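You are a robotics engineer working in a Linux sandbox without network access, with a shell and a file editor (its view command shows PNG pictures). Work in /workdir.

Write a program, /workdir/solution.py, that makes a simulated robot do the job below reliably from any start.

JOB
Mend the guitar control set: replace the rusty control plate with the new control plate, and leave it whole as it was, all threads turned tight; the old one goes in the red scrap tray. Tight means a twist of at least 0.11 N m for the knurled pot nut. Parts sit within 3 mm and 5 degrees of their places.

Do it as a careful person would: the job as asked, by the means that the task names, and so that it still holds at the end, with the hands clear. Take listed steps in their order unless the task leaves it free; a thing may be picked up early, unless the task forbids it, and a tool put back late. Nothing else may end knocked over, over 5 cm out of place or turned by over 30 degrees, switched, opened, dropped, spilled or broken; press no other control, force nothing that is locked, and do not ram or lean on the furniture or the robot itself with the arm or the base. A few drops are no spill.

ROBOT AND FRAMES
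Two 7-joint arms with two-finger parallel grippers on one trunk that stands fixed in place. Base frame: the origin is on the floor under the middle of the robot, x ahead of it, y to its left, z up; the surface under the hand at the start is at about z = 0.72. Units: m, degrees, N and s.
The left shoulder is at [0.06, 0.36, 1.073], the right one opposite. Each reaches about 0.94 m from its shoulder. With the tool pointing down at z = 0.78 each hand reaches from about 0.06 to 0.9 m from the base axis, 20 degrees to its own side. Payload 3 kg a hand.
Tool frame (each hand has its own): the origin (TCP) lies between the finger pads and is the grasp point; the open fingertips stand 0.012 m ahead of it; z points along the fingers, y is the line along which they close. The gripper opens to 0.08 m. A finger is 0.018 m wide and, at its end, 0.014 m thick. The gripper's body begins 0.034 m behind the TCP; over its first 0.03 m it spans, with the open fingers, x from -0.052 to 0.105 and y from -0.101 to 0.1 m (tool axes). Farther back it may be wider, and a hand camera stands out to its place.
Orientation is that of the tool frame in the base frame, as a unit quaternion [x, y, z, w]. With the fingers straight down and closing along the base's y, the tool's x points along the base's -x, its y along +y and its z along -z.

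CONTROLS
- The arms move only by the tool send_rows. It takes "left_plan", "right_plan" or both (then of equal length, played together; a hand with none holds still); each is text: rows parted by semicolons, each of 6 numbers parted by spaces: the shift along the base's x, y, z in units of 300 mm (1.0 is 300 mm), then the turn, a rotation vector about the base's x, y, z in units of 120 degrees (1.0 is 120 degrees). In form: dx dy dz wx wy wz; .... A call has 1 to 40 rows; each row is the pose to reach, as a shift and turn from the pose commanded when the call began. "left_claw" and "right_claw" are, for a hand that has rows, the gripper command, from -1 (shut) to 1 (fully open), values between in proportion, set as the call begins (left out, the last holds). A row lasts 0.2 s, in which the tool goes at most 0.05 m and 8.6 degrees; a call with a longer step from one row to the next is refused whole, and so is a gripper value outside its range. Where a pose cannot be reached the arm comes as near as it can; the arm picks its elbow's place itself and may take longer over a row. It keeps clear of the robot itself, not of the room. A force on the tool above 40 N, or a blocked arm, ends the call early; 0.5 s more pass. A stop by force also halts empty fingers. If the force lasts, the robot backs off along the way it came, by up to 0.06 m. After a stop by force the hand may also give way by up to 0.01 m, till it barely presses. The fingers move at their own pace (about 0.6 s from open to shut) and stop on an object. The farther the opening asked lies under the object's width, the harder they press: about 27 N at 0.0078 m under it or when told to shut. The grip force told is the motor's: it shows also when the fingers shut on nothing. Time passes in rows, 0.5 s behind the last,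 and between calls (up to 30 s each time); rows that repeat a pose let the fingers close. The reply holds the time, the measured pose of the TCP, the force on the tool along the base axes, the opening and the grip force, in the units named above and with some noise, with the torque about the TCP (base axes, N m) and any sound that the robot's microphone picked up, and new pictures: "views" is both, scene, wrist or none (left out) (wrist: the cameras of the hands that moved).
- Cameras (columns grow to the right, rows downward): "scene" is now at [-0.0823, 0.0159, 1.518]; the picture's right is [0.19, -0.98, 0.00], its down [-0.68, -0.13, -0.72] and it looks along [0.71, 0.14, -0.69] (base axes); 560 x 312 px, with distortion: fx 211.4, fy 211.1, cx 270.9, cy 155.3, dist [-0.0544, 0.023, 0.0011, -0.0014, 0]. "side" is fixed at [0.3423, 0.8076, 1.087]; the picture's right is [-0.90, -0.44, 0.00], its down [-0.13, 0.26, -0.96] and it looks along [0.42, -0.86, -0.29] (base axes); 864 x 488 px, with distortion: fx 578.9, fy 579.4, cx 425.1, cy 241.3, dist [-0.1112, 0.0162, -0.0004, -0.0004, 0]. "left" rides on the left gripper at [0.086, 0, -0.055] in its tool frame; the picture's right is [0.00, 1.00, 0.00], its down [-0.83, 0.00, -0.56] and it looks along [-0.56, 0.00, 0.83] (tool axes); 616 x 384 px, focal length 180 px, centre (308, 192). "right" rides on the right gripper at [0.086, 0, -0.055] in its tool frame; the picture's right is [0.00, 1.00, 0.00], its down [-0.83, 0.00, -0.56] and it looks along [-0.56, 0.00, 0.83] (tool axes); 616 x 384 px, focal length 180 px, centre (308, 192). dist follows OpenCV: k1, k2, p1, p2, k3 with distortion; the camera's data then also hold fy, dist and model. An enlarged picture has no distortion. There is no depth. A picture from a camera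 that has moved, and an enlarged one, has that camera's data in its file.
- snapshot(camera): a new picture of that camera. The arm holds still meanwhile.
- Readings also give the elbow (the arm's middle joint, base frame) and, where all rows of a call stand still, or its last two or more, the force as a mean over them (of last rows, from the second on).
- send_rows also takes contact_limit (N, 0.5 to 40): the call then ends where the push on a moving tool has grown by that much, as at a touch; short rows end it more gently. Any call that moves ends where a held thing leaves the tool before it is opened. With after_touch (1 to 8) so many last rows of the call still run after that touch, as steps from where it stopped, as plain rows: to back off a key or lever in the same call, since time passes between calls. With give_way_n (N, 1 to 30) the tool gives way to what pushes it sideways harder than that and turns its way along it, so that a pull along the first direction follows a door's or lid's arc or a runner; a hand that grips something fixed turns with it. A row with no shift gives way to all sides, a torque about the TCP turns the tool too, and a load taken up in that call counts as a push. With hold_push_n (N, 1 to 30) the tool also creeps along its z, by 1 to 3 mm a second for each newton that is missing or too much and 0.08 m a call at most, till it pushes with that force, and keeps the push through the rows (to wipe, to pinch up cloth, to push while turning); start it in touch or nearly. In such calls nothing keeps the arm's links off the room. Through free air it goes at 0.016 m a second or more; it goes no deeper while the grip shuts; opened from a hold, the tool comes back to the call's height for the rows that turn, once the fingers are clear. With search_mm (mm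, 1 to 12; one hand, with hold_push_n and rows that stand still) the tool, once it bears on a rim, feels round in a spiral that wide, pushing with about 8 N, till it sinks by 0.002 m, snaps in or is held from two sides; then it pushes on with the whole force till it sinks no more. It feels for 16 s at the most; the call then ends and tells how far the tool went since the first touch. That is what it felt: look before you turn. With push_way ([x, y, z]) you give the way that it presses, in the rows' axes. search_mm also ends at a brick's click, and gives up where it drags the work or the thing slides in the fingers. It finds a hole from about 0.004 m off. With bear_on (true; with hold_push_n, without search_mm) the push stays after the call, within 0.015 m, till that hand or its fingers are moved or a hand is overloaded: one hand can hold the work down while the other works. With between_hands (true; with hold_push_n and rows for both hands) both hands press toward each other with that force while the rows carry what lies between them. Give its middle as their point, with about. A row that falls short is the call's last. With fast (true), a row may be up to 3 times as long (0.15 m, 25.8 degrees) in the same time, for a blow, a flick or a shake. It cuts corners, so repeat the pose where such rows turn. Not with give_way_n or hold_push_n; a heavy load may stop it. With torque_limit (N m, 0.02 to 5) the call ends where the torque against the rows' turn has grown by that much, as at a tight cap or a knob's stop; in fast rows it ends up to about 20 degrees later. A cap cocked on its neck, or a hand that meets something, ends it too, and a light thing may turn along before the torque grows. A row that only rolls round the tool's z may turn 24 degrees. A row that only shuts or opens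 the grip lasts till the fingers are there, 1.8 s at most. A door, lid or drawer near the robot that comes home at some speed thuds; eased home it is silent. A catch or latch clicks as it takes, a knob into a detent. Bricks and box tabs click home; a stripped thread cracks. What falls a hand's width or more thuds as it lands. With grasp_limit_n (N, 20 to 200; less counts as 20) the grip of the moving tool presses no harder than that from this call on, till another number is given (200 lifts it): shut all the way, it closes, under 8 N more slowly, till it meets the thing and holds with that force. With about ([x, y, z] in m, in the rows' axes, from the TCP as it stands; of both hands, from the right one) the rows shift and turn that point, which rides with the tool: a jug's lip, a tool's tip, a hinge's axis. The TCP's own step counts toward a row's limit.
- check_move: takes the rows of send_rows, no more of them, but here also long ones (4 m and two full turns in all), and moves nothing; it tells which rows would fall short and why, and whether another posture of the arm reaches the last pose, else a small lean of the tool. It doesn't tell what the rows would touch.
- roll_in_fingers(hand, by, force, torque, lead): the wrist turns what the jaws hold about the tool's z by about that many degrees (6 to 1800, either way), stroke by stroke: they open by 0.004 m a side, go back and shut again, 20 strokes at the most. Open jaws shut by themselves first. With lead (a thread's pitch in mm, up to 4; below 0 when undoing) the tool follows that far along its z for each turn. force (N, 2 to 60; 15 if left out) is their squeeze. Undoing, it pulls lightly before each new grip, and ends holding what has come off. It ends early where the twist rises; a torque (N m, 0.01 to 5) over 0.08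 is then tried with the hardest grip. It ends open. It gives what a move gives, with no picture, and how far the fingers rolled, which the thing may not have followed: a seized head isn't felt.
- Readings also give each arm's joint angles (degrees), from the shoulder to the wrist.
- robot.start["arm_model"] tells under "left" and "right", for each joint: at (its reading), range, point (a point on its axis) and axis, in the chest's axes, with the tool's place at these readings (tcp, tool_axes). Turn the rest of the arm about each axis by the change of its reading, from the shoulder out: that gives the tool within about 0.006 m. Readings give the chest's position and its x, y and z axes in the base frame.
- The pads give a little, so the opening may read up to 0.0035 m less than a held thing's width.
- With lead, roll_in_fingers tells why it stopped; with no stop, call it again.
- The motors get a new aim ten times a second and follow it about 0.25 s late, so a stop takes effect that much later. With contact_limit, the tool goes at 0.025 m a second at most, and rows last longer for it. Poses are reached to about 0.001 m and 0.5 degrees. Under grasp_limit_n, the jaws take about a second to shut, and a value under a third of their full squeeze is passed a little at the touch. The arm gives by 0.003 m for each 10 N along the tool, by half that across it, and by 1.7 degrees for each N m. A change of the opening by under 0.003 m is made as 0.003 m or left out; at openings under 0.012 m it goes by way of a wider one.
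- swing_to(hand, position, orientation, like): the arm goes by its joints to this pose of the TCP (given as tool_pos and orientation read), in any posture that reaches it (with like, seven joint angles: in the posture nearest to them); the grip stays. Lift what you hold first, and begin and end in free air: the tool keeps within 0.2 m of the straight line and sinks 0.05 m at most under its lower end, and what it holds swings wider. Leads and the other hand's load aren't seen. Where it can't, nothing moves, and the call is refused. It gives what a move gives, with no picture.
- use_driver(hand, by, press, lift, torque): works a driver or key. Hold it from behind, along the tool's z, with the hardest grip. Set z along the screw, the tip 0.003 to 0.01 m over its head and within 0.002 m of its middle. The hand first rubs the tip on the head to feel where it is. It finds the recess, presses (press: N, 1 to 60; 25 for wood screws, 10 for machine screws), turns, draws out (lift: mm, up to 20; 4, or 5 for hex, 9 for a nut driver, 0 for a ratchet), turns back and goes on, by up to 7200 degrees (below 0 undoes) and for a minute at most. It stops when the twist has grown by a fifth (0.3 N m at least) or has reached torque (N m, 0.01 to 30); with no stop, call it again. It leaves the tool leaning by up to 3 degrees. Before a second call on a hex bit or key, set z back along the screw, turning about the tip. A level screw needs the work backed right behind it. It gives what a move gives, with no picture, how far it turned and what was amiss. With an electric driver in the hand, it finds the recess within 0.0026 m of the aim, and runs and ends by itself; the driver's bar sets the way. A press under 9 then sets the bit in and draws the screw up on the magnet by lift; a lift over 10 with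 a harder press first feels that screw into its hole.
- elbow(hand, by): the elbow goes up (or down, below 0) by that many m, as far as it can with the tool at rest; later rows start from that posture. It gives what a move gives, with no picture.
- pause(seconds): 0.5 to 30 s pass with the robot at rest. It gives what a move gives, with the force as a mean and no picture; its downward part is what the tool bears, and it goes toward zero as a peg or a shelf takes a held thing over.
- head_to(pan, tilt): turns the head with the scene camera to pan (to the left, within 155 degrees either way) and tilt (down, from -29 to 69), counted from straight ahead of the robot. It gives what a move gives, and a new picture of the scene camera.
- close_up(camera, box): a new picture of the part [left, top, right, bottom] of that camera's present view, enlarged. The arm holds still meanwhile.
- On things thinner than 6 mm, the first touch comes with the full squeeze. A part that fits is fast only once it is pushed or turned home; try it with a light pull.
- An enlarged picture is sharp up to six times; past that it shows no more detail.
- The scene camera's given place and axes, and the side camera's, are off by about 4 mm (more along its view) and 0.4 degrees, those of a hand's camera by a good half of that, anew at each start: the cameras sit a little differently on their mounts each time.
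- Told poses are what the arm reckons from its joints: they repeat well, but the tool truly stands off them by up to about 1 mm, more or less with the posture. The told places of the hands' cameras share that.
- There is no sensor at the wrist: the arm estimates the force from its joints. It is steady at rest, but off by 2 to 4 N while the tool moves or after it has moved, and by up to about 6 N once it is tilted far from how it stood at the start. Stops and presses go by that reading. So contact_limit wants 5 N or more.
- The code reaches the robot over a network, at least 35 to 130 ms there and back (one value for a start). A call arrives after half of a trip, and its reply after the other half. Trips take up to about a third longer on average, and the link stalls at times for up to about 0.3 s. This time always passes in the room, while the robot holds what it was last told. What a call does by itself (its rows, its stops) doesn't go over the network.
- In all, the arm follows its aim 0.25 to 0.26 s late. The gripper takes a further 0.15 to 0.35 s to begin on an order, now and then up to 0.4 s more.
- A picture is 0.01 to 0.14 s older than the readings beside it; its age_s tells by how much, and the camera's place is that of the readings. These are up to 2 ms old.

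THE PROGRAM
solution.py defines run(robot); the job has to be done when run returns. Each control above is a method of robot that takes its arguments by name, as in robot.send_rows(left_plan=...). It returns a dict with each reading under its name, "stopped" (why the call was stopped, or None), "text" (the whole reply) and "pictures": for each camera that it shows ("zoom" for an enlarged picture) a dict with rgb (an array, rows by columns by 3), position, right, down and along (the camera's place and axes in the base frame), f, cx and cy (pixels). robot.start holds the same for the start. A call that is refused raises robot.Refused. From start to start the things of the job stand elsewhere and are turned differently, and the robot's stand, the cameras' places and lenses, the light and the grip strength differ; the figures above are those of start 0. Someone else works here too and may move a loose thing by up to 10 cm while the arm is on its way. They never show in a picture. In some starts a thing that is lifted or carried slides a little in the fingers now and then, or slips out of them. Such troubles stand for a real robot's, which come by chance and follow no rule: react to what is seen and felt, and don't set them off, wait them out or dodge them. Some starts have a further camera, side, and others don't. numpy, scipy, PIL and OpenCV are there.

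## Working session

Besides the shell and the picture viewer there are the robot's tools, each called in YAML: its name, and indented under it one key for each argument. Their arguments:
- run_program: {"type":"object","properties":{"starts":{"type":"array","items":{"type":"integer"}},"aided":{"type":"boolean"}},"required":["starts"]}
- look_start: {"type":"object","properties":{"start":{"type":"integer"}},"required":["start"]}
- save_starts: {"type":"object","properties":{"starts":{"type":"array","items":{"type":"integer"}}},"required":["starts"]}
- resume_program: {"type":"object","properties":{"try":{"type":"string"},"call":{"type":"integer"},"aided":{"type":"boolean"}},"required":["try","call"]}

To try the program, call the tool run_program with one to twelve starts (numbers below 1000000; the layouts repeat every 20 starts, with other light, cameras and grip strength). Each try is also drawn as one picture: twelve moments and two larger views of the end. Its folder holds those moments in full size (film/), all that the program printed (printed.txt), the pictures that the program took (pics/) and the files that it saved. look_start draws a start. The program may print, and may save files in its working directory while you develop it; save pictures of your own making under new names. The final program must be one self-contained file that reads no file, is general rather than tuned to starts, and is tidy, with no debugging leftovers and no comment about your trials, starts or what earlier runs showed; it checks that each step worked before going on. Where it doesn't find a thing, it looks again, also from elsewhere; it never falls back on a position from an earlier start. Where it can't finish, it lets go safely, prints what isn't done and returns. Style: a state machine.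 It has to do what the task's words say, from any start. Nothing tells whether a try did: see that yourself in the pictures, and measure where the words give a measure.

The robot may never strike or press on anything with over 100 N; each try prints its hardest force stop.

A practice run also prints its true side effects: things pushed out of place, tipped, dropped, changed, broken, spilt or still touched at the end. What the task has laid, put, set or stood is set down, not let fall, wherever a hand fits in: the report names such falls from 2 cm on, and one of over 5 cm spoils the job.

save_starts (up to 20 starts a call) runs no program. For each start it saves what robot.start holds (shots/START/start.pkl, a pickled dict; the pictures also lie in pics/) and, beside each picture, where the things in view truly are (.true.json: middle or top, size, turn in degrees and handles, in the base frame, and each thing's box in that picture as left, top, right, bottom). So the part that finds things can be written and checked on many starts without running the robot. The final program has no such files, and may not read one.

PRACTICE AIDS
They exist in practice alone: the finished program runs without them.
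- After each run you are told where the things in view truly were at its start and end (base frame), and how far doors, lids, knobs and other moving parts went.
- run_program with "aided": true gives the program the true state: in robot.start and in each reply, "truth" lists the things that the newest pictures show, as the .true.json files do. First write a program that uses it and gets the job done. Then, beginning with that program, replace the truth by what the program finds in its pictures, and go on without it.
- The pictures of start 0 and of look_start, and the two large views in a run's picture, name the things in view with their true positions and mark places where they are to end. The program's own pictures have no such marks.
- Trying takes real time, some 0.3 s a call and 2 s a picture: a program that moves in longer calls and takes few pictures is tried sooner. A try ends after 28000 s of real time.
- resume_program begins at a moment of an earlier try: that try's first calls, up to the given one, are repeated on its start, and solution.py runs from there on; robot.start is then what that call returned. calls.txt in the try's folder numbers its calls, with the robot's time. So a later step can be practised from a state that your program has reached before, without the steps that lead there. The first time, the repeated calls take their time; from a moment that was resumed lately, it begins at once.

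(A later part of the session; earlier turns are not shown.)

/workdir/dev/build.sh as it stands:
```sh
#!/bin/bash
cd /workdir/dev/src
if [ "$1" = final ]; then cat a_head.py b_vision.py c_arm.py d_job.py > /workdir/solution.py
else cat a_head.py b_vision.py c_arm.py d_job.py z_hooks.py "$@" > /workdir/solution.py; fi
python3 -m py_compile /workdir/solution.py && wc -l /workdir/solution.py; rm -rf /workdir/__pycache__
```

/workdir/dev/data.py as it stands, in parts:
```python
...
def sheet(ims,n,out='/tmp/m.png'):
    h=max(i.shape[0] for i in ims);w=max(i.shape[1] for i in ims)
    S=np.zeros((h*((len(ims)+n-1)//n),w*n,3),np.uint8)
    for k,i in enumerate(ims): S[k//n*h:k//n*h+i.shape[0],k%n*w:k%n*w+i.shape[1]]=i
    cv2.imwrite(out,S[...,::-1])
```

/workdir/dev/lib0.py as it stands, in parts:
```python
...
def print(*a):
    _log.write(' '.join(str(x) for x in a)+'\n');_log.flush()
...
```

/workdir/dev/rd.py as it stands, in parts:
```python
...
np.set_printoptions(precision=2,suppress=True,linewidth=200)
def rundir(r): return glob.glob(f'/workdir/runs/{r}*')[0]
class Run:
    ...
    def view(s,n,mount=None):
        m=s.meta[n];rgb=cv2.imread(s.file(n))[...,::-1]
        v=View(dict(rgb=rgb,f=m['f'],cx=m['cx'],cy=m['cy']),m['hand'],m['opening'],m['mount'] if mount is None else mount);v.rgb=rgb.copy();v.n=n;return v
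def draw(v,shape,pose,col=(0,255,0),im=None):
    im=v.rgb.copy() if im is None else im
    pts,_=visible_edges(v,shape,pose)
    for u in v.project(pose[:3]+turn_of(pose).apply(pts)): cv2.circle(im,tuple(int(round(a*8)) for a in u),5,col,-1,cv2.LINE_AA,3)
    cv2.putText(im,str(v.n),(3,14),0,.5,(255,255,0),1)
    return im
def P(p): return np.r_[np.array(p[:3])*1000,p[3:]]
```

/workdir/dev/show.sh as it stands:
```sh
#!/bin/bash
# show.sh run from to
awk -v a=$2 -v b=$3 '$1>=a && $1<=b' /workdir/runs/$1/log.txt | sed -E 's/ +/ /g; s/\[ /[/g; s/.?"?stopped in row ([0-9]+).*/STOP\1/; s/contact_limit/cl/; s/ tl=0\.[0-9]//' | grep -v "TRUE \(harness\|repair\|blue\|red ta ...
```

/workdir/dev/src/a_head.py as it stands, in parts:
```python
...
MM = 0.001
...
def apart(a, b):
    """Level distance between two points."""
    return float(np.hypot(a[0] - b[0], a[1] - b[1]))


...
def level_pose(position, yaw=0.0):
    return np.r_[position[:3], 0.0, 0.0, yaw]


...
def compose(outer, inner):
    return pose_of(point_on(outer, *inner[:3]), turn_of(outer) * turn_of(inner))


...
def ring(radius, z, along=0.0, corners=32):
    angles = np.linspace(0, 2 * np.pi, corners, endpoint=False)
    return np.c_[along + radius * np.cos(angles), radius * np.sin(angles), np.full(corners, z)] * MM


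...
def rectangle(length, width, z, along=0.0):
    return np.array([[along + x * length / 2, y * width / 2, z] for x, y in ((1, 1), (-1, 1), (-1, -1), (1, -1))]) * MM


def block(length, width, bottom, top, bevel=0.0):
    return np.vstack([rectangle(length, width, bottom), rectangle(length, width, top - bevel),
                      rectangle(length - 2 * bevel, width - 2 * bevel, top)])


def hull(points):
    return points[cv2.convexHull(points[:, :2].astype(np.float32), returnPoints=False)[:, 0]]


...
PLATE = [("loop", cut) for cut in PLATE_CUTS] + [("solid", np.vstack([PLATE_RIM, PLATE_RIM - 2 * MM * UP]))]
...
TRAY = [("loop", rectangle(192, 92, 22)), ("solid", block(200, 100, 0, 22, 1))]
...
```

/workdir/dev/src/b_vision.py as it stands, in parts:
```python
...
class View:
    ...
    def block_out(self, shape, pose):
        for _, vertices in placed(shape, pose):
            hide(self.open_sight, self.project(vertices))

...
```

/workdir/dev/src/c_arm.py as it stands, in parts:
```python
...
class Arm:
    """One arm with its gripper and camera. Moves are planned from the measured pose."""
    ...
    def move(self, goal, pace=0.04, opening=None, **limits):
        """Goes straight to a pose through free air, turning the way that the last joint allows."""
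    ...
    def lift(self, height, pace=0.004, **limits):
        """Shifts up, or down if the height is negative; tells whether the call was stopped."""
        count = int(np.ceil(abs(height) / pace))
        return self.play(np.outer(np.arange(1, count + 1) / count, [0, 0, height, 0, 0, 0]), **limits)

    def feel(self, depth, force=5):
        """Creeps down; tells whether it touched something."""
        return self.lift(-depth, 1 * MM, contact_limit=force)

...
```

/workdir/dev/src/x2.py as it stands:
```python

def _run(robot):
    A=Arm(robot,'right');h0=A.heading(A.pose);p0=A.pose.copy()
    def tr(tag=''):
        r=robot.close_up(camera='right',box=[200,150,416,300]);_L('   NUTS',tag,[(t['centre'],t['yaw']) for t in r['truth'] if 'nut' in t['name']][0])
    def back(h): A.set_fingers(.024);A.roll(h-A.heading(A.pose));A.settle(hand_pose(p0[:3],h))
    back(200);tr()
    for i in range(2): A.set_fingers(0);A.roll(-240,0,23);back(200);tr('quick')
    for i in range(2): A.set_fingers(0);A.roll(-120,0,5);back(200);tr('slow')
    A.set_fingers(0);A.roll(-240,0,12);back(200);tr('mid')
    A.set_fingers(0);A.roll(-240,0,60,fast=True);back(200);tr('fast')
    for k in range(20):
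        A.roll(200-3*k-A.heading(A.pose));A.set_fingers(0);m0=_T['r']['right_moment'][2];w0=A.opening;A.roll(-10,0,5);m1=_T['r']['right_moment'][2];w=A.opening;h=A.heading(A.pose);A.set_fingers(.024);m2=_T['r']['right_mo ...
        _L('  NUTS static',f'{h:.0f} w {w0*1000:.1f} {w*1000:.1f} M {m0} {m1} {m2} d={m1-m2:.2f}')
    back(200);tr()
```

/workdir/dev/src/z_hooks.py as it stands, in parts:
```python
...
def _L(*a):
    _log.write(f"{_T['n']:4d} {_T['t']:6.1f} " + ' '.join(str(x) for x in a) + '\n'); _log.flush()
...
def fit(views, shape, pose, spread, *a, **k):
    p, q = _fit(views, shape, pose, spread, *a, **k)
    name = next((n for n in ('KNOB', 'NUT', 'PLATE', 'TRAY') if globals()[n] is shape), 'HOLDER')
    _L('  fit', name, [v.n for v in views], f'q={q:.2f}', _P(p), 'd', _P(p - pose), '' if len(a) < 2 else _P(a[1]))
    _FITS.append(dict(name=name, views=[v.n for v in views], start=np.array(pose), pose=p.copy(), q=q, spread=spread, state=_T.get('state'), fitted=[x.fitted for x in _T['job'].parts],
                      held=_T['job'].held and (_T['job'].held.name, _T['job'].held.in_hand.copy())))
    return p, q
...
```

resume_program:
  try: "019_start6"
  call: 406
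  aided: true

```text
start 6: the program ran to its end; ended at 741 s after 39 calls; force stops 0; side effects: cp nut0 is still touched; picture: runs/022_start6/film.png
truly, at the start (base frame, m): new control plate middle [0.695, 0.215, 0.739], turned -90.0 degrees; knurled pot nut middle [0.735, 0.016, 0.775], turned -90.0 degrees; knurled control knob middle [0.735, 0.016, 0.79], turned -90.0 degrees; knurled pot nut middle [0.735, -0.038, 0.775], turned -90.0 degrees; knurled control knob middle [0.735, -0.038, 0.79], turned -90.0 degrees; rusty control plate middle [0.735, 0.02, 0.771], turned -90.0 degrees; scrap tray top [0.745, -0.18, 0.733], turned -90.0 degrees; red scrap tray middle [0.745, -0.18, 0.74], turned -90.0 degrees; harness holder middle [0.735, 0.02, 0.761], turned -90.0 degrees; repair parts board middle [0.745, 0.02, 0.729], turned -90.0 degrees; blue flannel middle [0.88, -0.401, 0.737], its own corners [[0.85, -0.328, 0.721], [0.806, -0.429, 0.722], [0.903, -0.497, 0.727], [0.954, -0.321, 0.723]], 30% lying open
truly, at the end (base frame, m): new control plate middle [0.735, 0.02, 0.771], turned -91.0 degrees; knurled pot nut middle [0.735, 0.016, 0.775], turned -106.0 degrees; knurled control knob middle [0.667, 0.073, 0.739], turned -90.0 degrees; knurled pot nut middle [0.734, -0.038, 0.775], turned -91.0 degrees; knurled control knob middle [0.667, -0.001, 0.739], turned -90.0 degrees; rusty control plate middle [0.745, -0.18, 0.734], turned 180.0 degrees; scrap tray top [0.745, -0.18, 0.733], turned -90.0 degrees; harness holder middle [0.735, 0.02, 0.761], turned -91.0 degrees; repair parts board middle [0.745, 0.02, 0.729], turned -90.0 degrees; red scrap tray middle [0.745, -0.18, 0.74], turned -90.0 degrees; repair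 leaflet middle [0.993, 0.019, 0.853], turned -98.0 degrees; blue flannel middle [0.88, -0.401, 0.737], its own corners [[0.85, -0.328, 0.721], [0.806, -0.429, 0.722], [0.903, -0.497, 0.727], [0.954, -0.321, 0.723]], 30% lying open
] += 1; r = f(**a)
                      ~^^^^^
           ~~~~~~~~~~~~^^
Refused: row 1 steps farther than a row can; nothing moved

calls 39 t 740.9 cpu 0
```

```bash
cd /workdir/dev; ./show.sh 022_start6 0 999 | grep -E "NUTS|torque|heard|Trace|Error|Refus"
```

```text
 5 686.4 NUTS ([0.735, 0.016, 0.775], -81.0)
 12 697.0 NUTS quick ([0.735, 0.016, 0.775], -103.0)
 17 704.8 NUTS quick ([0.735, 0.016, 0.775], -103.0)
 23 715.6 NUTS slow ([0.735, 0.016, 0.775], -104.0)
 30 727.6 NUTS slow ([0.735, 0.016, 0.775], -105.0)
 37 739.7 NUTS mid ([0.735, 0.016, 0.775], -106.0)
 39 740.9 Traceback (most recent call last):
```

```bash
cd /workdir/dev; sed -i "/fast=True/d; /tr('slow')/d; /tr('mid')/d" src/x2.py; ./build.sh x2.py
```

```text
996 /workdir/solution.py
```

resume_program:
  try: "019_start6"
  call: 406
  aided: true

```text
start 6: the program ran to its end; ended at 794 s after 104 calls; force stops 0; side effects: none; picture: runs/023_start6/film.png
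truly, at the start (base frame, m): new control plate middle [0.695, 0.215, 0.739], turned -90.0 degrees; knurled pot nut middle [0.735, 0.016, 0.775], turned -90.0 degrees; knurled control knob middle [0.735, 0.016, 0.79], turned -90.0 degrees; knurled pot nut middle [0.735, -0.038, 0.775], turned -90.0 degrees; knurled control knob middle [0.735, -0.038, 0.79], turned -90.0 degrees; rusty control plate middle [0.735, 0.02, 0.771], turned -90.0 degrees; scrap tray top [0.745, -0.18, 0.733], turned -90.0 degrees; red scrap tray middle [0.745, -0.18, 0.74], turned -90.0 degrees; harness holder middle [0.735, 0.02, 0.761], turned -90.0 degrees; repair parts board middle [0.745, 0.02, 0.729], turned -90.0 degrees; blue flannel middle [0.88, -0.401, 0.737], its own corners [[0.85, -0.328, 0.721], [0.806, -0.429, 0.722], [0.903, -0.497, 0.727], [0.954, -0.321, 0.723]], 30% lying open
truly, at the end (base frame, m): new control plate middle [0.736, 0.02, 0.771], turned -91.0 degrees; knurled pot nut middle [0.735, 0.016, 0.775], turned -106.0 degrees; knurled control knob middle [0.667, 0.073, 0.739], turned -90.0 degrees; knurled pot nut middle [0.735, -0.038, 0.775], turned -91.0 degrees; knurled control knob middle [0.667, -0.001, 0.739], turned -90.0 degrees; rusty control plate middle [0.745, -0.18, 0.734], turned 180.0 degrees; scrap tray top [0.745, -0.18, 0.733], turned -90.0 degrees; harness holder middle [0.735, 0.02, 0.761], turned -91.0 degrees; repair parts board middle [0.745, 0.02, 0.729], turned -90.0 degrees; red scrap tray middle [0.745, -0.18, 0.74], turned -90.0 degrees; repair leaflet middle [0.993, 0.019, 0.853], turned -98.0 degrees; blue flannel middle [0.88, -0.401, 0.737], its own corners [[0.85, -0.328, 0.721], [0.806, -0.429, 0.722], [0.903, -0.497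, 0.727], [0.954, -0.321, 0.723]], 30% lying open
calls 104 t 794.0 cpu 0
```

```bash
cd /workdir/dev; ./show.sh 023_start6 0 999 | grep -E "NUTS|torque|heard|Trace|Error|Refus"
```

```text
 5 686.4 NUTS ([0.735, 0.016, 0.775], -81.0)
 12 696.6 NUTS quick ([0.735, 0.016, 0.775], -103.0)
 19 707.0 NUTS quick ([0.735, 0.016, 0.775], -104.0)
 23 711.1 NUTS static 190 w 14.6 13.9 M -0.05 0.04 -0.01 d=0.05
 27 715.2 NUTS static 187 w 14.3 13.9 M -0.11 0.0 -0.07 d=0.07
 31 719.1 NUTS static 184 w 14.3 14.3 M -0.13 0.25 0.07 d=0.18
 35 723.3 NUTS static 181 w 13.9 14.3 M -0.12 0.08 -0.08 d=0.16
 39 727.6 NUTS static 178 w 13.9 14.6 M -0.1 0.02 -0.14 d=0.16
 43 731.7 NUTS static 175 w 14.3 15.0 M 0.04 0.09 -0.03 d=0.12
 47 736.4 NUTS static 172 w 14.3 15.0 M 0.04 0.02 -0.08 d=0.10
 51 740.5 NUTS static 169 w 14.6 15.0 M 0.03 0.15 0.1 d=0.05
 55 744.6 NUTS static 166 w 14.6 15.0 M -0.19 0.02 -0.06 d=0.08
 59 748.7 NUTS static 163 w 15.0 15.0 M -0.02 -0.07 -0.11 d=0.04
 63 753.1 NUTS static 160 w 15.0 15.0 M 0.02 -0.09 -0.09 d=0.00
 67 757.6 NUTS static 157 w 15.0 15.0 M -0.03 -0.16 -0.16 d=0.00
 71 761.5 NUTS static 154 w 15.0 14.6 M -0.08 -0.19 -0.16 d=-0.03
 75 765.6 NUTS static 151 w 15.0 14.3 M -0.01 -0.1 -0.06 d=-0.04
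 79 769.5 NUTS static 148 w 15.0 14.3 M -0.04 -0.23 -0.14 d=-0.09
 83 773.4 NUTS static 145 w 14.6 13.9 M -0.07 -0.13 -0.11 d=-0.02
 87 777.5 NUTS static 142 w 14.6 13.9 M -0.04 0.02 -0.03 d=0.05
 91 781.4 NUTS static 139 w 14.3 14.3 M -0.13 0.0 -0.08 d=0.08
 95 785.6 NUTS static 136 w 14.3 14.3 M -0.16 0.22 0.02 d=0.20
 99 789.7 NUTS static 133 w 13.9 14.6 M -0.18 0.06 -0.12 d=0.18
 104 794.0 NUTS ([0.735, 0.016, 0.775], -106.0)
```

```bash
cd /workdir/dev; ./show.sh 019_start11 455 460; cat > src/x2.py <<'E'

def _run(robot):
    A=Arm(robot,'right');p0=A.pose.copy()
    def tr(tag=''):
        r=robot.close_up(camera='right',box=[200,150,416,300]);_L('   KN',tag,[(t['centre'],t['yaw']) for t in r['truth'] if 'knob' in t['name']])
    A.feel(20*MM,6)
    for i in range(9): A.lift(-1.2*MM)
    tr();A.lift(.02);tr()
    A.move(p0+[0,-.054,0,0,0,0]);A.feel(25*MM,30);A.lift(.02);tr()
E
./build.sh x2.py
```

```text
 455 759.1 r 1 [0. 0. 0. 0. 0. 0.] o=0 -> [635.9 -34.6 822.3] h=0.2 w=0.0 g=29.0 F=[0.2, -1.4, 0.5] Mz=-0.06 
 456 760.3 r 3 [-0.6 0.1 0. 0. 0.1 -0.5] -> [635.9 -34.6 822.3] h=-0.5 w=0.0 g=28.5 F=[-0.4, -2.1, -0.1] Mz=0.0 
 457 761.5 r 3 [-0.6 0.1 0. 0. 0.1 0.1] -> [634.7 -34.5 822.2] h=-0.5 w=0.0 g=28.3 F=[-2.0, -1.9, -0.4] Mz=0.03 
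 458 762.6 r 3 [0.6 -0. -3.2 0. 0.1 0.1] {'cl': 9} -> [635. -34. 819.3] h=-0.3 w=0.0 g=28.7 F=[-0.4, -2.2, -1.7] Mz=0.0 
 459 766.0 r 14 [0. 0. -14. 0. 0. 0.] {'cl': 25} -> [635.5 -34.3 812. ] h=-0.5 w=0.0 g=28.8 F=[-6.1, -6.7, 14.2] Mz=0.02 ['heard: snap']
 460 767.2 r 3 [0. 0. 25. 0. 0. 0.] -> [634.6 -34.4 830.2] h=-0.3 w=0.0 g=28.3 F=[1.0, -1.2, -1.2] Mz=-0.03 
 460 767.2 == inspect
993 /workdir/solution.py
```

resume_program:
  try: "019_start9"
  call: 464
  aided: true

```text
start 9: the program ran to its end; ended at 809 s after 17 calls; force stops 0; side effects: none; picture: runs/024_start9/film.png
truly, at the start (base frame, m): new control plate middle [0.545, 0.165, 0.739], turned -90.0 degrees; knurled pot nut middle [0.585, -0.034, 0.775], turned -90.0 degrees; knurled control knob middle [0.585, -0.034, 0.79], turned -90.0 degrees; knurled pot nut middle [0.585, -0.088, 0.775], turned -90.0 degrees; knurled control knob middle [0.585, -0.088, 0.79], turned -90.0 degrees; rusty control plate middle [0.585, -0.03, 0.771], turned -90.0 degrees; scrap tray top [0.595, -0.23, 0.733], turned -90.0 degrees; red scrap tray middle [0.595, -0.23, 0.74], turned -90.0 degrees; harness holder middle [0.585, -0.03, 0.761], turned -90.0 degrees; repair parts board middle [0.595, -0.03, 0.729], turned -90.0 degrees; blue flannel middle [0.73, -0.451, 0.737], its own corners [[0.7, -0.378, 0.721], [0.656, -0.478, 0.722], [0.753, -0.547, 0.727], [0.804, -0.371, 0.723]], 30% lying open; repair leaflet middle [0.828, -0.04, 0.853], turned -88.0 degrees
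truly, at the end (base frame, m): new control plate middle [0.586, -0.029, 0.771], turned -90.0 degrees; knurled pot nut middle [0.586, -0.033, 0.775], turned -38.0 degrees; knurled control knob middle [0.586, -0.033, 0.79], turned -92.0 degrees; knurled pot nut middle [0.585, -0.087, 0.775], turned -90.0 degrees; knurled control knob middle [0.585, -0.087, 0.79], turned -90.0 degrees; rusty control plate middle [0.595, -0.229, 0.734], turned -180.0 degrees; scrap tray top [0.596, -0.23, 0.733], turned -90.0 degrees; harness holder middle [0.586, -0.029, 0.761], turned -91.0 degrees; repair parts board middle [0.596, -0.03, 0.729], turned -90.0 degrees; red scrap tray middle [0.596, -0.23, 0.74], turned -90.0 degrees; repair leaflet middle [0.828, -0.04, 0.853], turned -88.0 degrees; blue flannel middle [0.73, -0.451, 0.737], its own corners [[0.7, -0.378, 0.721], [0.656, -0.478, 0.722], [0.753, -0.547, 0.727], [0.804, -0.371, 0.723]], 30% lying open
calls 17 t 809.2 cpu 0
```

```bash
cd /workdir/dev; ./show.sh 024_start9 0 999 | grep -v TRUE
```

```text
 1 791.7 r 20 [0. 0. -20. 0. 0. 0.] {'cl': 6} -> [585.1 -33.9 813.1] h=7.0 w=0.0 g=31.5 F=[0.8, -1.2, -0.5] Mz=0.08 STOP11
 2 792.5 r 1 [0. 0. -1.2 0. 0. 0. ] -> [585.1 -33.9 813.1] h=7.0 w=0.0 g=31.5 F=[0.6, -1.3, 1.4] Mz=0.07 
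 3 793.3 r 1 [0. 0. -1.2 0. 0. 0. ] -> [585.2 -33.8 813. ] h=7.0 w=0.0 g=30.7 F=[-0.1, -1.8, 3.8] Mz=0.06 
 4 794.1 r 1 [0. 0. -1.2 0. 0. 0. ] -> [585.2 -33.8 812.9] h=7.0 w=0.0 g=31.6 F=[-1.8, -3.2, 8.6] Mz=0.08 
 5 795.0 r 1 [0. 0. -1.2 0. 0. 0. ] -> [585.2 -33.7 812.9] h=7.0 w=0.0 g=31.6 F=[-2.2, -3.5, 10.3] Mz=0.08 
 6 795.8 r 1 [0. 0. -1.2 0. 0. 0. ] -> [585.3 -33.7 812.8] h=7.1 w=0.0 g=31.0 F=[-3.0, -4.0, 12.5] Mz=0.08 
 7 796.6 r 1 [0. 0. -1.2 0. 0. 0. ] -> [585.3 -33.6 812.8] h=7.1 w=0.0 g=31.0 F=[-3.6, -4.5, 14.8] Mz=0.08 
 8 797.4 r 1 [0. 0. -1.2 0. 0. 0. ] -> [584.9 -34.1 811.8] h=7.1 w=0.0 g=31.3 F=[-4.0, -3.2, 15.0] Mz=0.05 ['heard: snap']
 9 798.2 r 1 [0. 0. -1.2 0. 0. 0. ] -> [585. -34. 811.8] h=7.1 w=0.0 g=31.0 F=[-4.7, -5.3, 17.5] Mz=0.06 
 10 799.1 r 1 [0. 0. -1.2 0. 0. 0. ] -> [585.1 -33.9 811.8] h=7.1 w=0.0 g=31.2 F=[-6.3, -6.4, 22.0] Mz=0.07 
 11 799.1 KN [([0.585, -0.033, 0.79], -92.0), ([0.585, -0.087, 0.79], -90.0)]
 12 800.8 r 5 [0. 0. 20. 0. 0. 0.] -> [585.2 -34.6 821.5] h=7.0 w=0.0 g=31.2 F=[0.5, -1.5, -2.0] Mz=-0.23 
 13 800.8 KN [([0.585, -0.033, 0.79], -92.0), ([0.585, -0.087, 0.79], -90.0)]
 14 802.4 r 4 [0.2 -53.9 -1.3 0.1 0.1 -0. ] -> [585. -87.9 821.2] h=7.1 w=0.0 g=31.2 F=[0.0, -0.2, -0.7] Mz=-0.04 
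 15 807.6 r 25 [0. 0. -25. 0. 0. 0.] {'cl': 30} -> [585.6 -88.2 811.8] h=7.0 w=0.0 g=30.9 F=[1.5, -0.8, 1.2] Mz=0.15 STOP23
 16 809.2 r 5 [0. 0. 20. 0. 0. 0.] -> [585.3 -88.5 831.1] h=7.0 w=0.0 g=32.2 F=[0.7, -1.2, -0.9] Mz=-0.04 
 17 809.2 KN [([0.586, -0.033, 0.79], -92.0), ([0.585, -0.087, 0.79], -90.0)]
```

```bash
cd /workdir/dev; sed -i "s#glob.glob(f'/workdir/runs/{r}\*')\[0\]#f'/workdir/runs/{r}'#" rd.py; cat t3.py | head -20; cat data.py | head -30; cat > t4.py <<'E'
from rd import *
ims=[]
for r,ns in (('019_start8',(19,21)),('019_start11',(221,228)),('019_start0',(223,233))):
    R=Run(r)
    F=[f for f in R.fits if f['name'] in('TRAY','PLATE')]
    if r=='019_start8': F=F[:1]
    else: F=[f for f in F if f['state']=='scrap_plate'][-2:]
    for f in F:
        for n in f['views']: ims.append(draw(R.view(n),globals()[f['name']],f['pose']));print(r,n,f['name'],f['q'],P(f['pose']))
sheet(ims,2,616)
E
python3 t4.py
```

```text
from rd import *
exec(open('src/c_arm.py').read()+open('src/d_job.py').read())
class Dummy: start={f'{h}_{k}':v for h in('left','right') for k,v in(('tool_pos',[0,0,0]),('orientation',[0,1,0,0]),('width',0))}
JOB=Mender(Dummy)
def holder_shape(fitted):
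    for p,f in zip(JOB.parts,fitted):p.fitted=f
    JOB.update_holder();return JOB.holder.shape
def told_hand(R,n):
    J=json.load(open(R.file(n)[:-4]+'.json'));A=np.array([J['right'],J['down'],J['along']])
    T=Rotation.from_matrix(A.T@CAMERA_AXES);return pose_of(np.array(J['position'])-T.apply(CAMERA_PLACE),T)
if __name__=='__main__':
  for r in('015_start4','015_start2'):
    R=Run(r)
    for F in [f for f in R.fits if f['name']=='HOLDER' and len(f['views'])==5][1::2]:
        sh=holder_shape(F['fitted'])
        for mode in(0,1):
            V=[R.view(n) for n in F['views']]
            if mode:
                T=[told_hand(R,n) for n in F['views']]
                b=np.mean([t[:3]-v.hand[:3] for t,v in zip(T,V)],0);e=Rotation.from_rotvec(np.mean([(turn_of(t)*turn_of(v.hand).inv()).as_rotvec() for t,v in zip(T,V)],0))
import pickle,glob,cv2,numpy as np
def load(d):
    M=pickle.load(open(d+'/meta.pkl','rb'));F=[f for f in sorted(glob.glob(d+'/pics/*.png'),key=lambda s:int(s.split('/')[-1].split('_')[0])) if '/000_' not in f]
    assert len(M)==len(F),(len(M),len(F))
    for m,f in zip(M,F): m['rgb']=cv2.imread(f)[...,::-1].copy();m['file']=f
    return M
def sheet(ims,n,out='/tmp/m.png'):
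    h=max(i.shape[0] for i in ims);w=max(i.shape[1] for i in ims)
    S=np.zeros((h*((len(ims)+n-1)//n),w*n,3),np.uint8)
    for k,i in enumerate(ims): S[k//n*h:k//n*h+i.shape[0],k%n*w:k%n*w+i.shape[1]]=i
    cv2.imwrite(out,S[...,::-1])
019_start8 19 TRAY 0.42070303044043655 [ 591.59 -276.71  729.      0.      0.     -0.1 ]
019_start8 21 TRAY 0.42070303044043655 [ 591.59 -276.71  729.      0.      0.     -0.1 ]
019_start11 221 TRAY 0.5316472466792331 [ 645.12 -230.85  729.      0.      0.     -0.2 ]
019_start11 229 PLATE 0.4512446414908217 [ 646.05 -231.24  738.62    0.      0.    180.16]
019_start0 222 TRAY 0.45544222603584156 [745.86 -77.89 729.     0.     0.    -1.17]
019_start0 233 PLATE 0.5168187461094931 [746.22 -78.47 739.13   0.     0.   179.03]Traceback (most recent call last):
  File "/workdir/dev/t4.py", line 10, in <module>
    sheet(ims,2,616)
    ~~~~~^^^^^^^^^^^
  File "/workdir/dev/data.py", line 11, in sheet
    cv2.imwrite(out,S[...,::-1])
    ~~~~~~~~~~~^^^^^^^^^^^^^^^^^
cv2.error: OpenCV(4.12.0) :-1: error: (-5:Bad argument) in function 'imwrite'
> Overload resolution failed:
>  - Expected 'filename' to be a str or path-like object
>  - Expected 'filename' to be a str or path-like object
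```

```bash
cd /workdir/dev; sed -i 's/sheet(ims,2,616)/sheet(ims,2)/' t4.py; python3 t4.py >/dev/null; python3 -c "
import cv2;i=cv2.imread('/tmp/m.png');print(i.shape)"
```

```text
(1152, 1232, 3)
```

View /tmp/m.png

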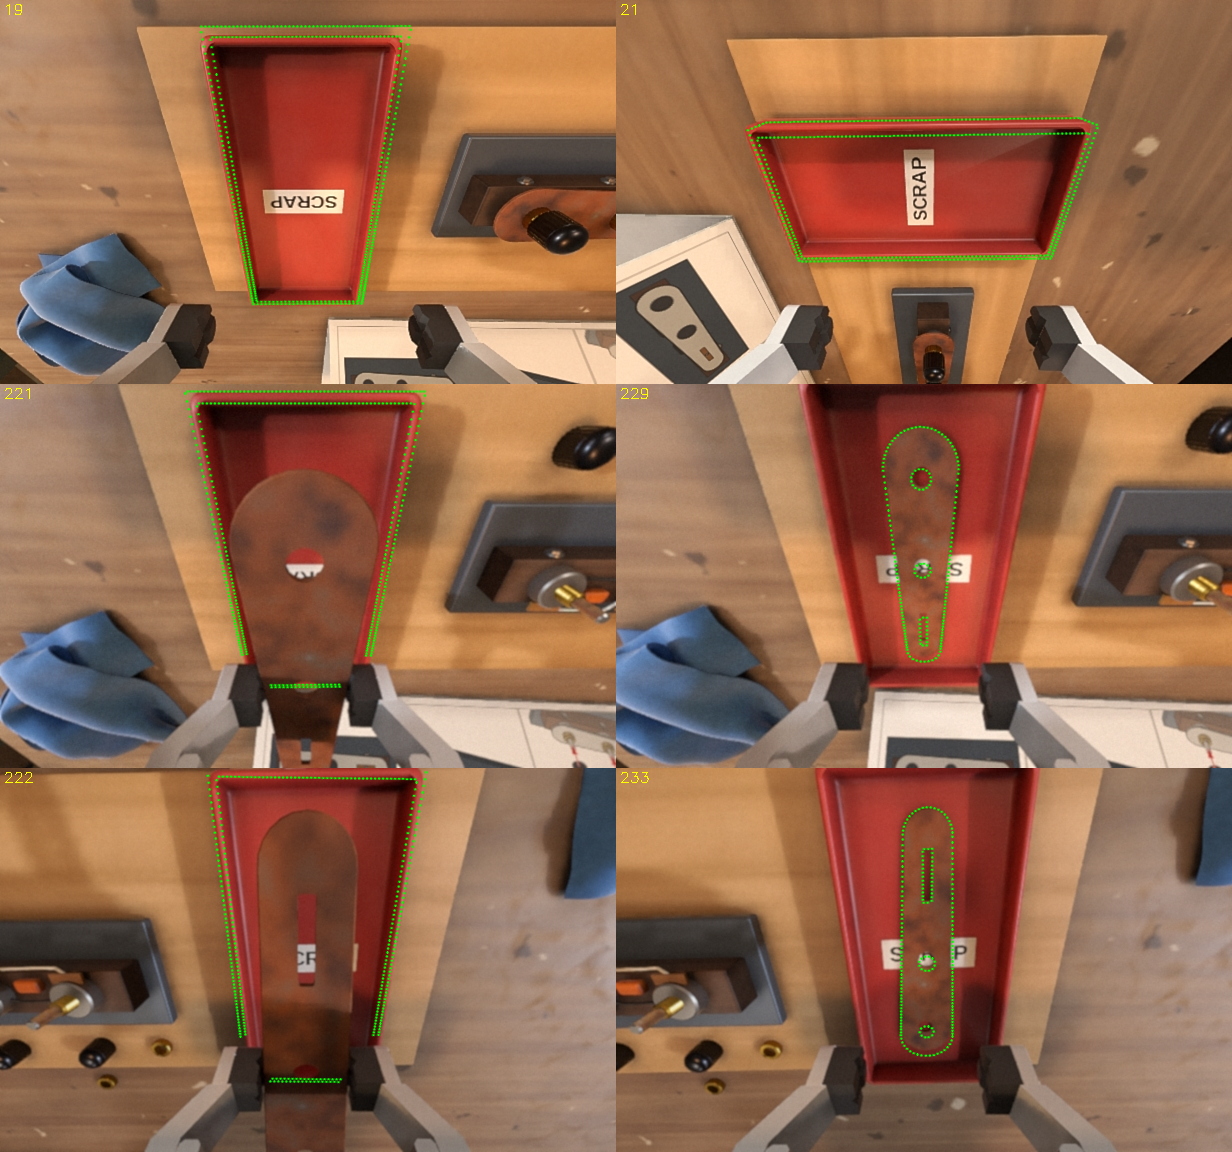

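```bash
cd /workdir/dev; cat > t5.py <<'E'
from rd import *
def rounded(l,w,z,r): return hull(np.vstack([ring(r,z,0,16)+np.array([x*(l/2-r),y*(w/2-r),0])*MM for x in(-1,1) for y in(-1,1)]))
def sol(l,w,r,h=22): return [('solid',np.vstack([rounded(l,w,0,r),rounded(l,w,h,r)]))]
SH={'now':TRAY,'sil':TRAY[1:],'r200':sol(200,100,5),'r200_21':sol(200,100,5,21),'r201':sol(201,101,5,21)}
res={k:[] for k in SH}
for d in sorted(glob.glob('/workdir/runs/019*')):
    R=Run(d.split('/')[-1])
    tt=[t for m in R.meta.values() for t in m['truth'] or [] if t['name']=='red scrap tray'][0]['centre']
    F=[f for f in R.fits if f['name']=='TRAY' and apart(f['start'],tt)<.012]
    for f in F:
        V=[R.view(n) for n in f['views']]
        if f['held']:
            for v in V: v.block_out(PLATE,compose(v.hand,f['held'][1]))
        for k,s in SH.items():
            p,q=fit(V,s,f['start'],f['spread']);_,qn=fit(V,s,f['start']+[.03,.02,0,0,0,10],f['spread']);res[k].append((q,qn,apart(p,tt)*1000))
for k,v in res.items():
    v=np.array(v);print(k,len(v),'q',v[:,0].min(),np.median(v[:,0]),'neg',v[:,1].max(),'err',np.median(v[:,2]),v[:,2].max())
E
python3 t5.py
cat > t6.py <<'E'
from rd import *
import collections
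Q=collections.defaultdict(list)
for d in sorted(glob.glob('/workdir/runs/019*')):
    R=Run(d.split('/')[-1])
    for f in R.fits: Q[(f['name'],f['state'],len(f['views']),f['held'] and f['held'][0].split()[-1])].append(round(f['q'],2))
for k,v in sorted(Q.items(),key=str): v=sorted(v);print(k,len(v),v[:6],v[len(v)//2],v[-1])
E
python3 t6.py
```

```text
now 24 q 0.3850288024603375 0.5282523144091948 neg 0.1684711430995712 err 1.5241883485525296 5.548974832464482
sil 24 q 0.36882259193849887 0.5087583710455026 neg 0.17731953597543837 err 2.8883937155498756 5.656264201615943
r200 24 q 0.3120449804097276 0.4333165777698095 neg 0.16492276586039545 err 3.946105776139878 6.232388336987812
r200_21 24 q 0.3566908259910407 0.4948027438400249 neg 0.16503282707410952 err 3.5077000483904897 5.661390311652458
r201 24 q 0.28262823305750656 0.42936891406575106 neg 0.1853400930726471 err 3.4235970167952563 6.062150733916924
('HOLDER', 'fit_plate', 1, 'plate') 9 [0.8, 0.88, 0.95, 0.96, 0.99, 1.0] 0.99 1.0
('HOLDER', 'fit_plate', 1, None) 7 [0.49, 0.49, 0.51, 0.58, 0.65, 0.66] 0.58 0.75
('HOLDER', 'fit_plate', 5, None) 14 [0.55, 0.61, 0.73, 0.73, 0.77, 0.77] 0.81 0.9
('HOLDER', 'inspect', 1, None) 5 [0.74, 0.81, 0.84, 0.88, 0.89] 0.84 0.89
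('HOLDER', 'pull_knob', 1, None) 18 [0.91, 0.92, 0.92, 0.92, 0.93, 0.93] 0.95 0.98
('HOLDER', 'push_knob', 1, 'knob') 10 [0.73, 0.78, 0.82, 0.82, 0.83, 0.85] 0.85 0.88
('HOLDER', 'scrap_plate', 1, None) 10 [0.76, 0.83, 0.84, 0.84, 0.85, 0.86] 0.86 0.9
('HOLDER', 'scrap_plate', 5, None) 2 [0.82, 0.86] 0.86 0.86
('HOLDER', 'survey', 1, None) 10 [0.52, 0.54, 0.55, 0.84, 0.91, 0.91] 0.91 0.97
('HOLDER', 'survey', 5, None) 20 [0.85, 0.85, 0.86, 0.87, 0.87, 0.88] 0.89 0.93
('HOLDER', 'tighten_nut', 1, 'nut') 15 [0.74, 0.75, 0.76, 0.78, 0.78, 0.8] 0.82 0.91
('HOLDER', 'undo_nut', 1, None) 18 [0.83, 0.83, 0.84, 0.85, 0.86, 0.86] 0.87 0.92
('KNOB', 'pull_knob', 1, None) 18 [0.56, 0.56, 0.57, 0.57, 0.62, 0.62] 0.7 0.95
('KNOB', 'push_knob', 1, 'knob') 20 [0.44, 0.44, 0.45, 0.46, 0.47, 0.48] 0.51 0.61
('KNOB', 'push_knob', 1, None) 11 [0.67, 0.69, 0.72, 0.73, 0.73, 0.76] 0.76 0.99
('NUT', 'tighten_nut', 1, 'nut') 15 [0.23, 0.36, 0.38, 0.39, 0.39, 0.42] 0.46 0.69
('NUT', 'tighten_nut', 1, None) 19 [0.05, 0.06, 0.06, 0.58, 0.6, 0.6] 0.68 0.83
('NUT', 'tighten_nut', 2, None) 18 [0.12, 0.13, 0.13, 0.15, 0.18, 0.21] 0.24 0.66
('NUT', 'undo_nut', 1, None) 18 [0.55, 0.56, 0.61, 0.62, 0.64, 0.65] 0.71 0.79
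('PLATE', 'fit_plate', 1, 'plate') 27 [0.83, 0.83, 0.83, 0.83, 0.84, 0.86] 0.89 0.98
('PLATE', 'fit_plate', 1, None) 9 [0.69, 0.91, 0.92, 0.92, 0.92, 0.94] 0.92 0.97
('PLATE', 'fit_plate', 2, None) 18 [0.28, 0.29, 0.29, 0.3, 0.31, 0.31] 0.74 0.95
('PLATE', 'scrap_plate', 1, 'plate') 9 [0.83, 0.84, 0.84, 0.85, 0.85, 0.86] 0.85 0.97
('PLATE', 'scrap_plate', 1, None) 9 [0.45, 0.46, 0.46, 0.51, 0.52, 0.52] 0.52 0.58
('PLATE', 'survey', 2, None) 18 [0.25, 0.25, 0.27, 0.28, 0.29, 0.31] 0.81 0.94
('TRAY', 'scrap_plate', 1, 'plate') 9 [0.46, 0.52, 0.53, 0.55, 0.57, 0.59] 0.57 0.64
('TRAY', 'survey', 2, None) 26 [0.19, 0.2, 0.22, 0.22, 0.23, 0.24] 0.41 0.66
```

```bash
cd /workdir/dev; cat > t5.py <<'E'
from rd import *
import itertools
D=[]
for d in sorted(glob.glob('/workdir/runs/019*')):
    R=Run(d.split('/')[-1])
    tt=[t for m in R.meta.values() for t in m['truth'] or [] if t['name']=='red scrap tray'][0]['centre']
    for f in [f for f in R.fits if f['name']=='TRAY' and apart(f['start'],tt)<.012 and not f['held']][:1]:
        D.append(([R.view(n) for n in f['views']],f,tt))
def ev(s):
    v=[]
    for V,f,tt in D:
        p,q=fit(V,s,level_pose(np.r_[tt[:2],.729]),f['spread'],(3,2,2));p2,q2=fit(V,s,f['start'],f['spread']);v.append((q,q2,apart(p2,tt)*1000))
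    v=np.array(v);return np.r_[v.mean(0),v[:,1].min(),v[:,2].max()]
for l,w,h in [(200,100,22),(199,99,22),(200,100,21),(200,100,20),(199,99,21),(198,98,21),(198,98,22),(199,99,20)]: print(l,w,h,ev([('solid',block(l,w,0,h))]))
for l,w,h in [(192,92,22),(194,94,22),(194,94,21),(192,92,21),(193,93,20),(195,95,21)]: print('loop',l,w,h,ev([('loop',rectangle(l,w,h))]))
E
python3 t5.py; cat > t4.py <<'E'
from rd import *
ims=[]
A=[(f['q'],d.split('/')[-1],f) for d in sorted(glob.glob('/workdir/runs/019*')) for f in Run(d.split('/')[-1]).fits if f['held'] and f['name'] in('NUT','KNOB')]
N=sorted([a for a in A if a[2]['name']=='NUT'],key=lambda a:a[0]);K=sorted([a for a in A if a[2]['name']=='KNOB'],key=lambda a:a[0])
for q,r,f in [N[0],N[2],N[-1],K[0]]:
    R=Run(r);n=f['views'][0];ims.append(draw(R.view(n),globals()[f['name']],f['pose']));print(r,n,q,P(f['pose']-f['start']))
sheet(ims,2)
E
python3 t4.py
```

```text
200 100 22 [0.5  0.42 4.8  0.31 6.23]
199 99 22 [0.65 0.53 4.48 0.41 5.64]
200 100 21 [0.68 0.47 4.29 0.38 5.66]
200 100 20 [0.67 0.62 3.56 0.43 5.32]
199 99 21 [0.68 0.62 3.94 0.43 5.68]
198 98 21 [0.64 0.61 3.32 0.52 4.72]
198 98 22 [0.66 0.57 4.09 0.42 6.09]
199 99 20 [0.68 0.63 3.48 0.53 5.66]
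loop 192 92 22 [0.69 0.62 3.39 0.41 5.24]
loop 194 94 22 [0.59 0.57 3.18 0.52 6.32]
loop 194 94 21 [0.8  0.71 3.16 0.54 6.4 ]
loop 192 92 21 [0.58 0.58 3.48 0.41 5.68]
loop 193 93 20 [0.67 0.59 3.18 0.42 7.84]
loop 195 95 21 [0.57 0.55 3.48 0.42 6.09]
019_start0 274 0.2316654095982347 [ 0.68 -0.06  0.    0.    0.    0.  ]
019_start7 282 0.3824595330874502 [-0.45 -0.35  0.    0.    0.    0.  ]
019_start6 344 0.6879932344823644 [0.06 0.01 0.   0.   0.   0.  ]
019_start0 436 0.43691730851981236 [ 0.06 -0.03  0.    0.    0.    0.  ]
```

View /tmp/m.png

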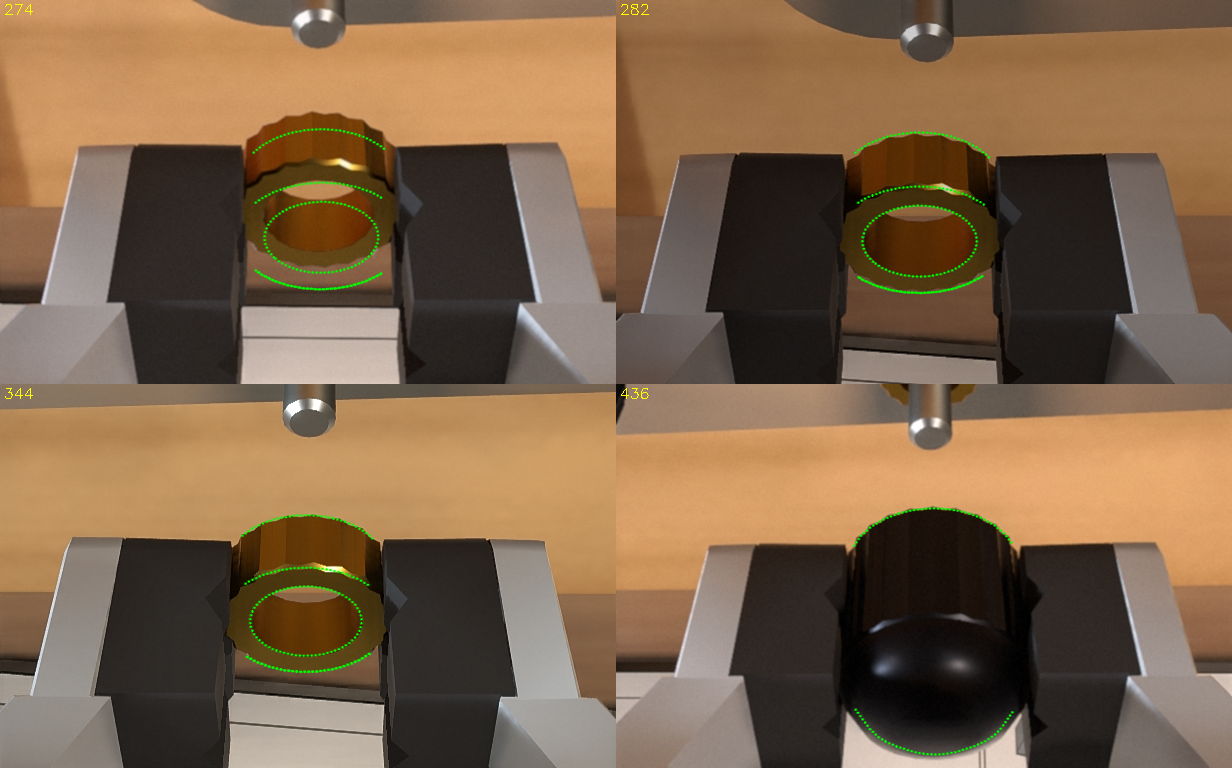

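```bash
cd /workdir/dev; ./show.sh 019_start0 134 138; ./show.sh 019_start0 262 279; sed -i '/^for l,w,h/d' t5.py; cat >> t5.py <<'E'
for s in ([('loop',rectangle(194,94,21)),('solid',block(200,100,0,21))],[('loop',rectangle(194,94,21)),('solid',block(199.4,99.4,0,20.6))]): print(ev(s))
for V,f,tt in D: print(P(f['start'])[:2]-np.array(tt[:2])*1000,P(fit(V,s,f['start'],f['spread'])[0])[:2]-np.array(tt[:2])*1000,P(fit(V,s,level_pose(np.r_[tt[:2],.729]),f['spread'])[0])[:2]-np.array(tt[:2])*1000)
E
python3 t5.py
```

```text
 134 226.8 l 7 [-0.3 -0.2 -23.6 -0.1 -0. 0.1] {'cl': 9} -> [667.2 46.6 748.6] h=0.1 w=14.0 g=26.7 F=[0.3, 0.1, 1.5] Mz=0.18 
 135 229.4 l 20 [0. 0. -20. 0. 0. 0.] {'cl': 5} -> [667. 46.3 741.9] h=0.1 w=14.0 g=27.4 F=[0.7, 0.1, 1.1] Mz=0.11 STOP10
 136 230.7 l 1 [0. 0. 0. 0. 0. 0.] o=24 -> [667. 46.3 741.9] h=0.1 w=24.1 g=0.0 F=[0.6, 0.1, 1.1] Mz=0.12 
 137 232.1 l 4 [0. 0. 35. 0. 0. 0.] -> [667. 46.6 776.8] h=0.0 w=24.1 g=0.1 F=[0.3, 0.5, -0.4] Mz=-0.11 
 138 232.1 TRUE knurled pot nut [0.735, 0.117, 0.775] -90.0 0
 138 232.1 TRUE knurled pot nut [0.666, 0.046, 0.732] 112.0 0
 138 232.1 TRUE rusty control plate [0.735, 0.12, 0.771] -90.0 0
 138 232.1 fit NUT [138] q=0.62 [665.4 46.4 729. 0. 0. -57.1] d [-1.6 0.1 0. 0. 0. 0. ] 
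 138 232.1 == undo_nut middle nut
 138 232.1 - free_spot middle nut
 262 436.4 l 14 [-69.5 -70.8 -0.8 0.4 -1. 89.4] -> [665.7 46.4 826.1] h=0.1 w=28.9 g=0.0 F=[0.4, 0.7, 1.1] Mz=0.03 
 263 437.9 l 4 [-0.3 -0. -43.9 -0.1 -0. -0. ] -> [665.6 46.2 782.1] h=0.0 w=28.9 g=0.1 F=[0.9, 0.4, 0.8] Mz=0.0 
 264 437.9 fit NUT [264] q=0.65 [665.5 46.5 729. 0. 0. -57.1] d [0.2 0.1 0. 0. 0. 0. ] 
 265 440.6 l 10 [-0.1 0.3 -36.9 -0.1 -0. 0.1] {'cl': 9} -> [665.9 46.4 745.4] h=0.0 w=28.9 g=0.1 F=[1.8, 0.2, 0.6] Mz=0.03 
 266 442.8 l 8 [0. 0. -8. 0. 0. 0.] {'cl': 5} -> [666.1 46.3 741.3] h=0.0 w=28.9 g=0.1 F=[1.0, 0.3, 1.4] Mz=-0.03 STOP8
 267 443.6 l 1 [0. 0. 1. 0. 0. 0.] -> [665.9 47.1 742.1] h=0.0 w=28.9 g=0.0 F=[0.9, 0.0, 0.7] Mz=-0.07 
 268 444.8 l 3 [-0.4 -0.6 0. -0.1 -0. 0.1] -> [665.2 46. 741.9] h=0.0 w=28.9 g=0.1 F=[1.4, -0.4, 0.1] Mz=-0.01 
 269 446.0 l 3 [0.3 0.5 0.2 0.3 0. 0.1] -> [665.3 46.3 742. ] h=0.0 w=28.9 g=0.1 F=[1.3, -0.5, 0.4] Mz=0.01 
 270 447.2 l 1 [0. 0. 0. 0. 0. 0.] o=0 -> [665.3 46.2 742. ] h=0.0 w=14.0 g=27.2 F=[1.3, -0.5, 0.5] Mz=0.01 
 271 448.8 l 5 [0. 0. 84. 0. 0. 0.] -> [665.3 46.7 826.4] h=0.0 w=14.0 g=26.7 F=[0.6, 0.3, -0.6] Mz=-0.04 
 272 450.2 l 4 [70.2 16.5 -0.4 -0.1 -0.1 0.1] -> [735.7 63.2 825.7] h=0.5 w=13.9 g=27.0 F=[0.5, 0.8, 0.3] Mz=-0.11 
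 273 450.2 TRUE knurled pot nut [0.736, 0.063, 0.813] 113.0 0
 273 450.2 fit HOLDER [273] q=0.86 [735.5 121.4 729. 0. 0. -89.8] d [0.1 0.2 0. 0. 0. 0.1] 
 274 450.2 fit NUT [274] q=0.23 [736.7 63.4 812.5 -0. -0.3 -56.7] d [0.7 -0.1 0. 0. 0. 0. ] 
 275 453.2 l 10 [-0. 0.2 -13.5 0. 0.2 56.8] -> [736. 63.3 812.4] h=56.8 w=13.9 g=27.1 F=[0.1, 0.1, 0.1] Mz=0.09 
 276 455.0 l 6 [-0.3 0.1 -17.2 0.1 -0.1 0.5] {'cl': 9} -> [735.6 63.4 795.3] h=57.2 w=13.9 g=27.4 F=[0.6, 0.3, 1.6] Mz=0.1 
 277 456.4 l 9 [0. 0. -9. 0. 0. 0.] {'cl': 6} -> [735.3 63.4 792.7] h=57.2 w=13.9 g=26.9 F=[0.7, -0.9, 1.0] Mz=0.01 STOP4
 278 457.2 l 1 [0. 0. -1. 0. 0. 0.] -> [735.3 63.4 792.7] h=57.2 w=13.9 g=27.3 F=[0.4, -0.6, 2.9] Mz=0.01 
 279 460.3 l 12 [0. 0. -0.6 0. 0. -270. ] -> [735.2 63.6 792.1] h=-212.5 w=13.9 g=27.6 F=[0.8, 0.0, 3.6] Mz=-0.04 
[0.67 0.56 2.85 0.39 4.89]
[0.68 0.64 2.55 0.53 3.75]
[-2.23  2.63] [0.46 0.76] [ 0.66 -0.32]
[-2.68  6.  ] [-2.88  0.89] [-0.21  0.87]
[0.09 4.9 ] [-0.45 -0.12] [-0.46 -0.15]
[-2.21  1.94] [-2.7  -0.45] [ 0.06 -0.47]
[-4.74  1.83] [-2.76 -0.96] [-0.06 -1.01]
[-2.45  2.18] [-3.37 -0.8 ] [-0.31 -0.8 ]
[-3.11  2.94] [-3.71 -0.08] [-0.93 -0.08]
[-2.94  2.63] [-0.74 -0.61] [-0.43 -1.31]
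[-5.52  5.74] [-3.68  0.7 ] [-0.54  0.52]
[-5.01  4.62] [-3.57 -0.2 ] [-0.63 -0.8 ]
```

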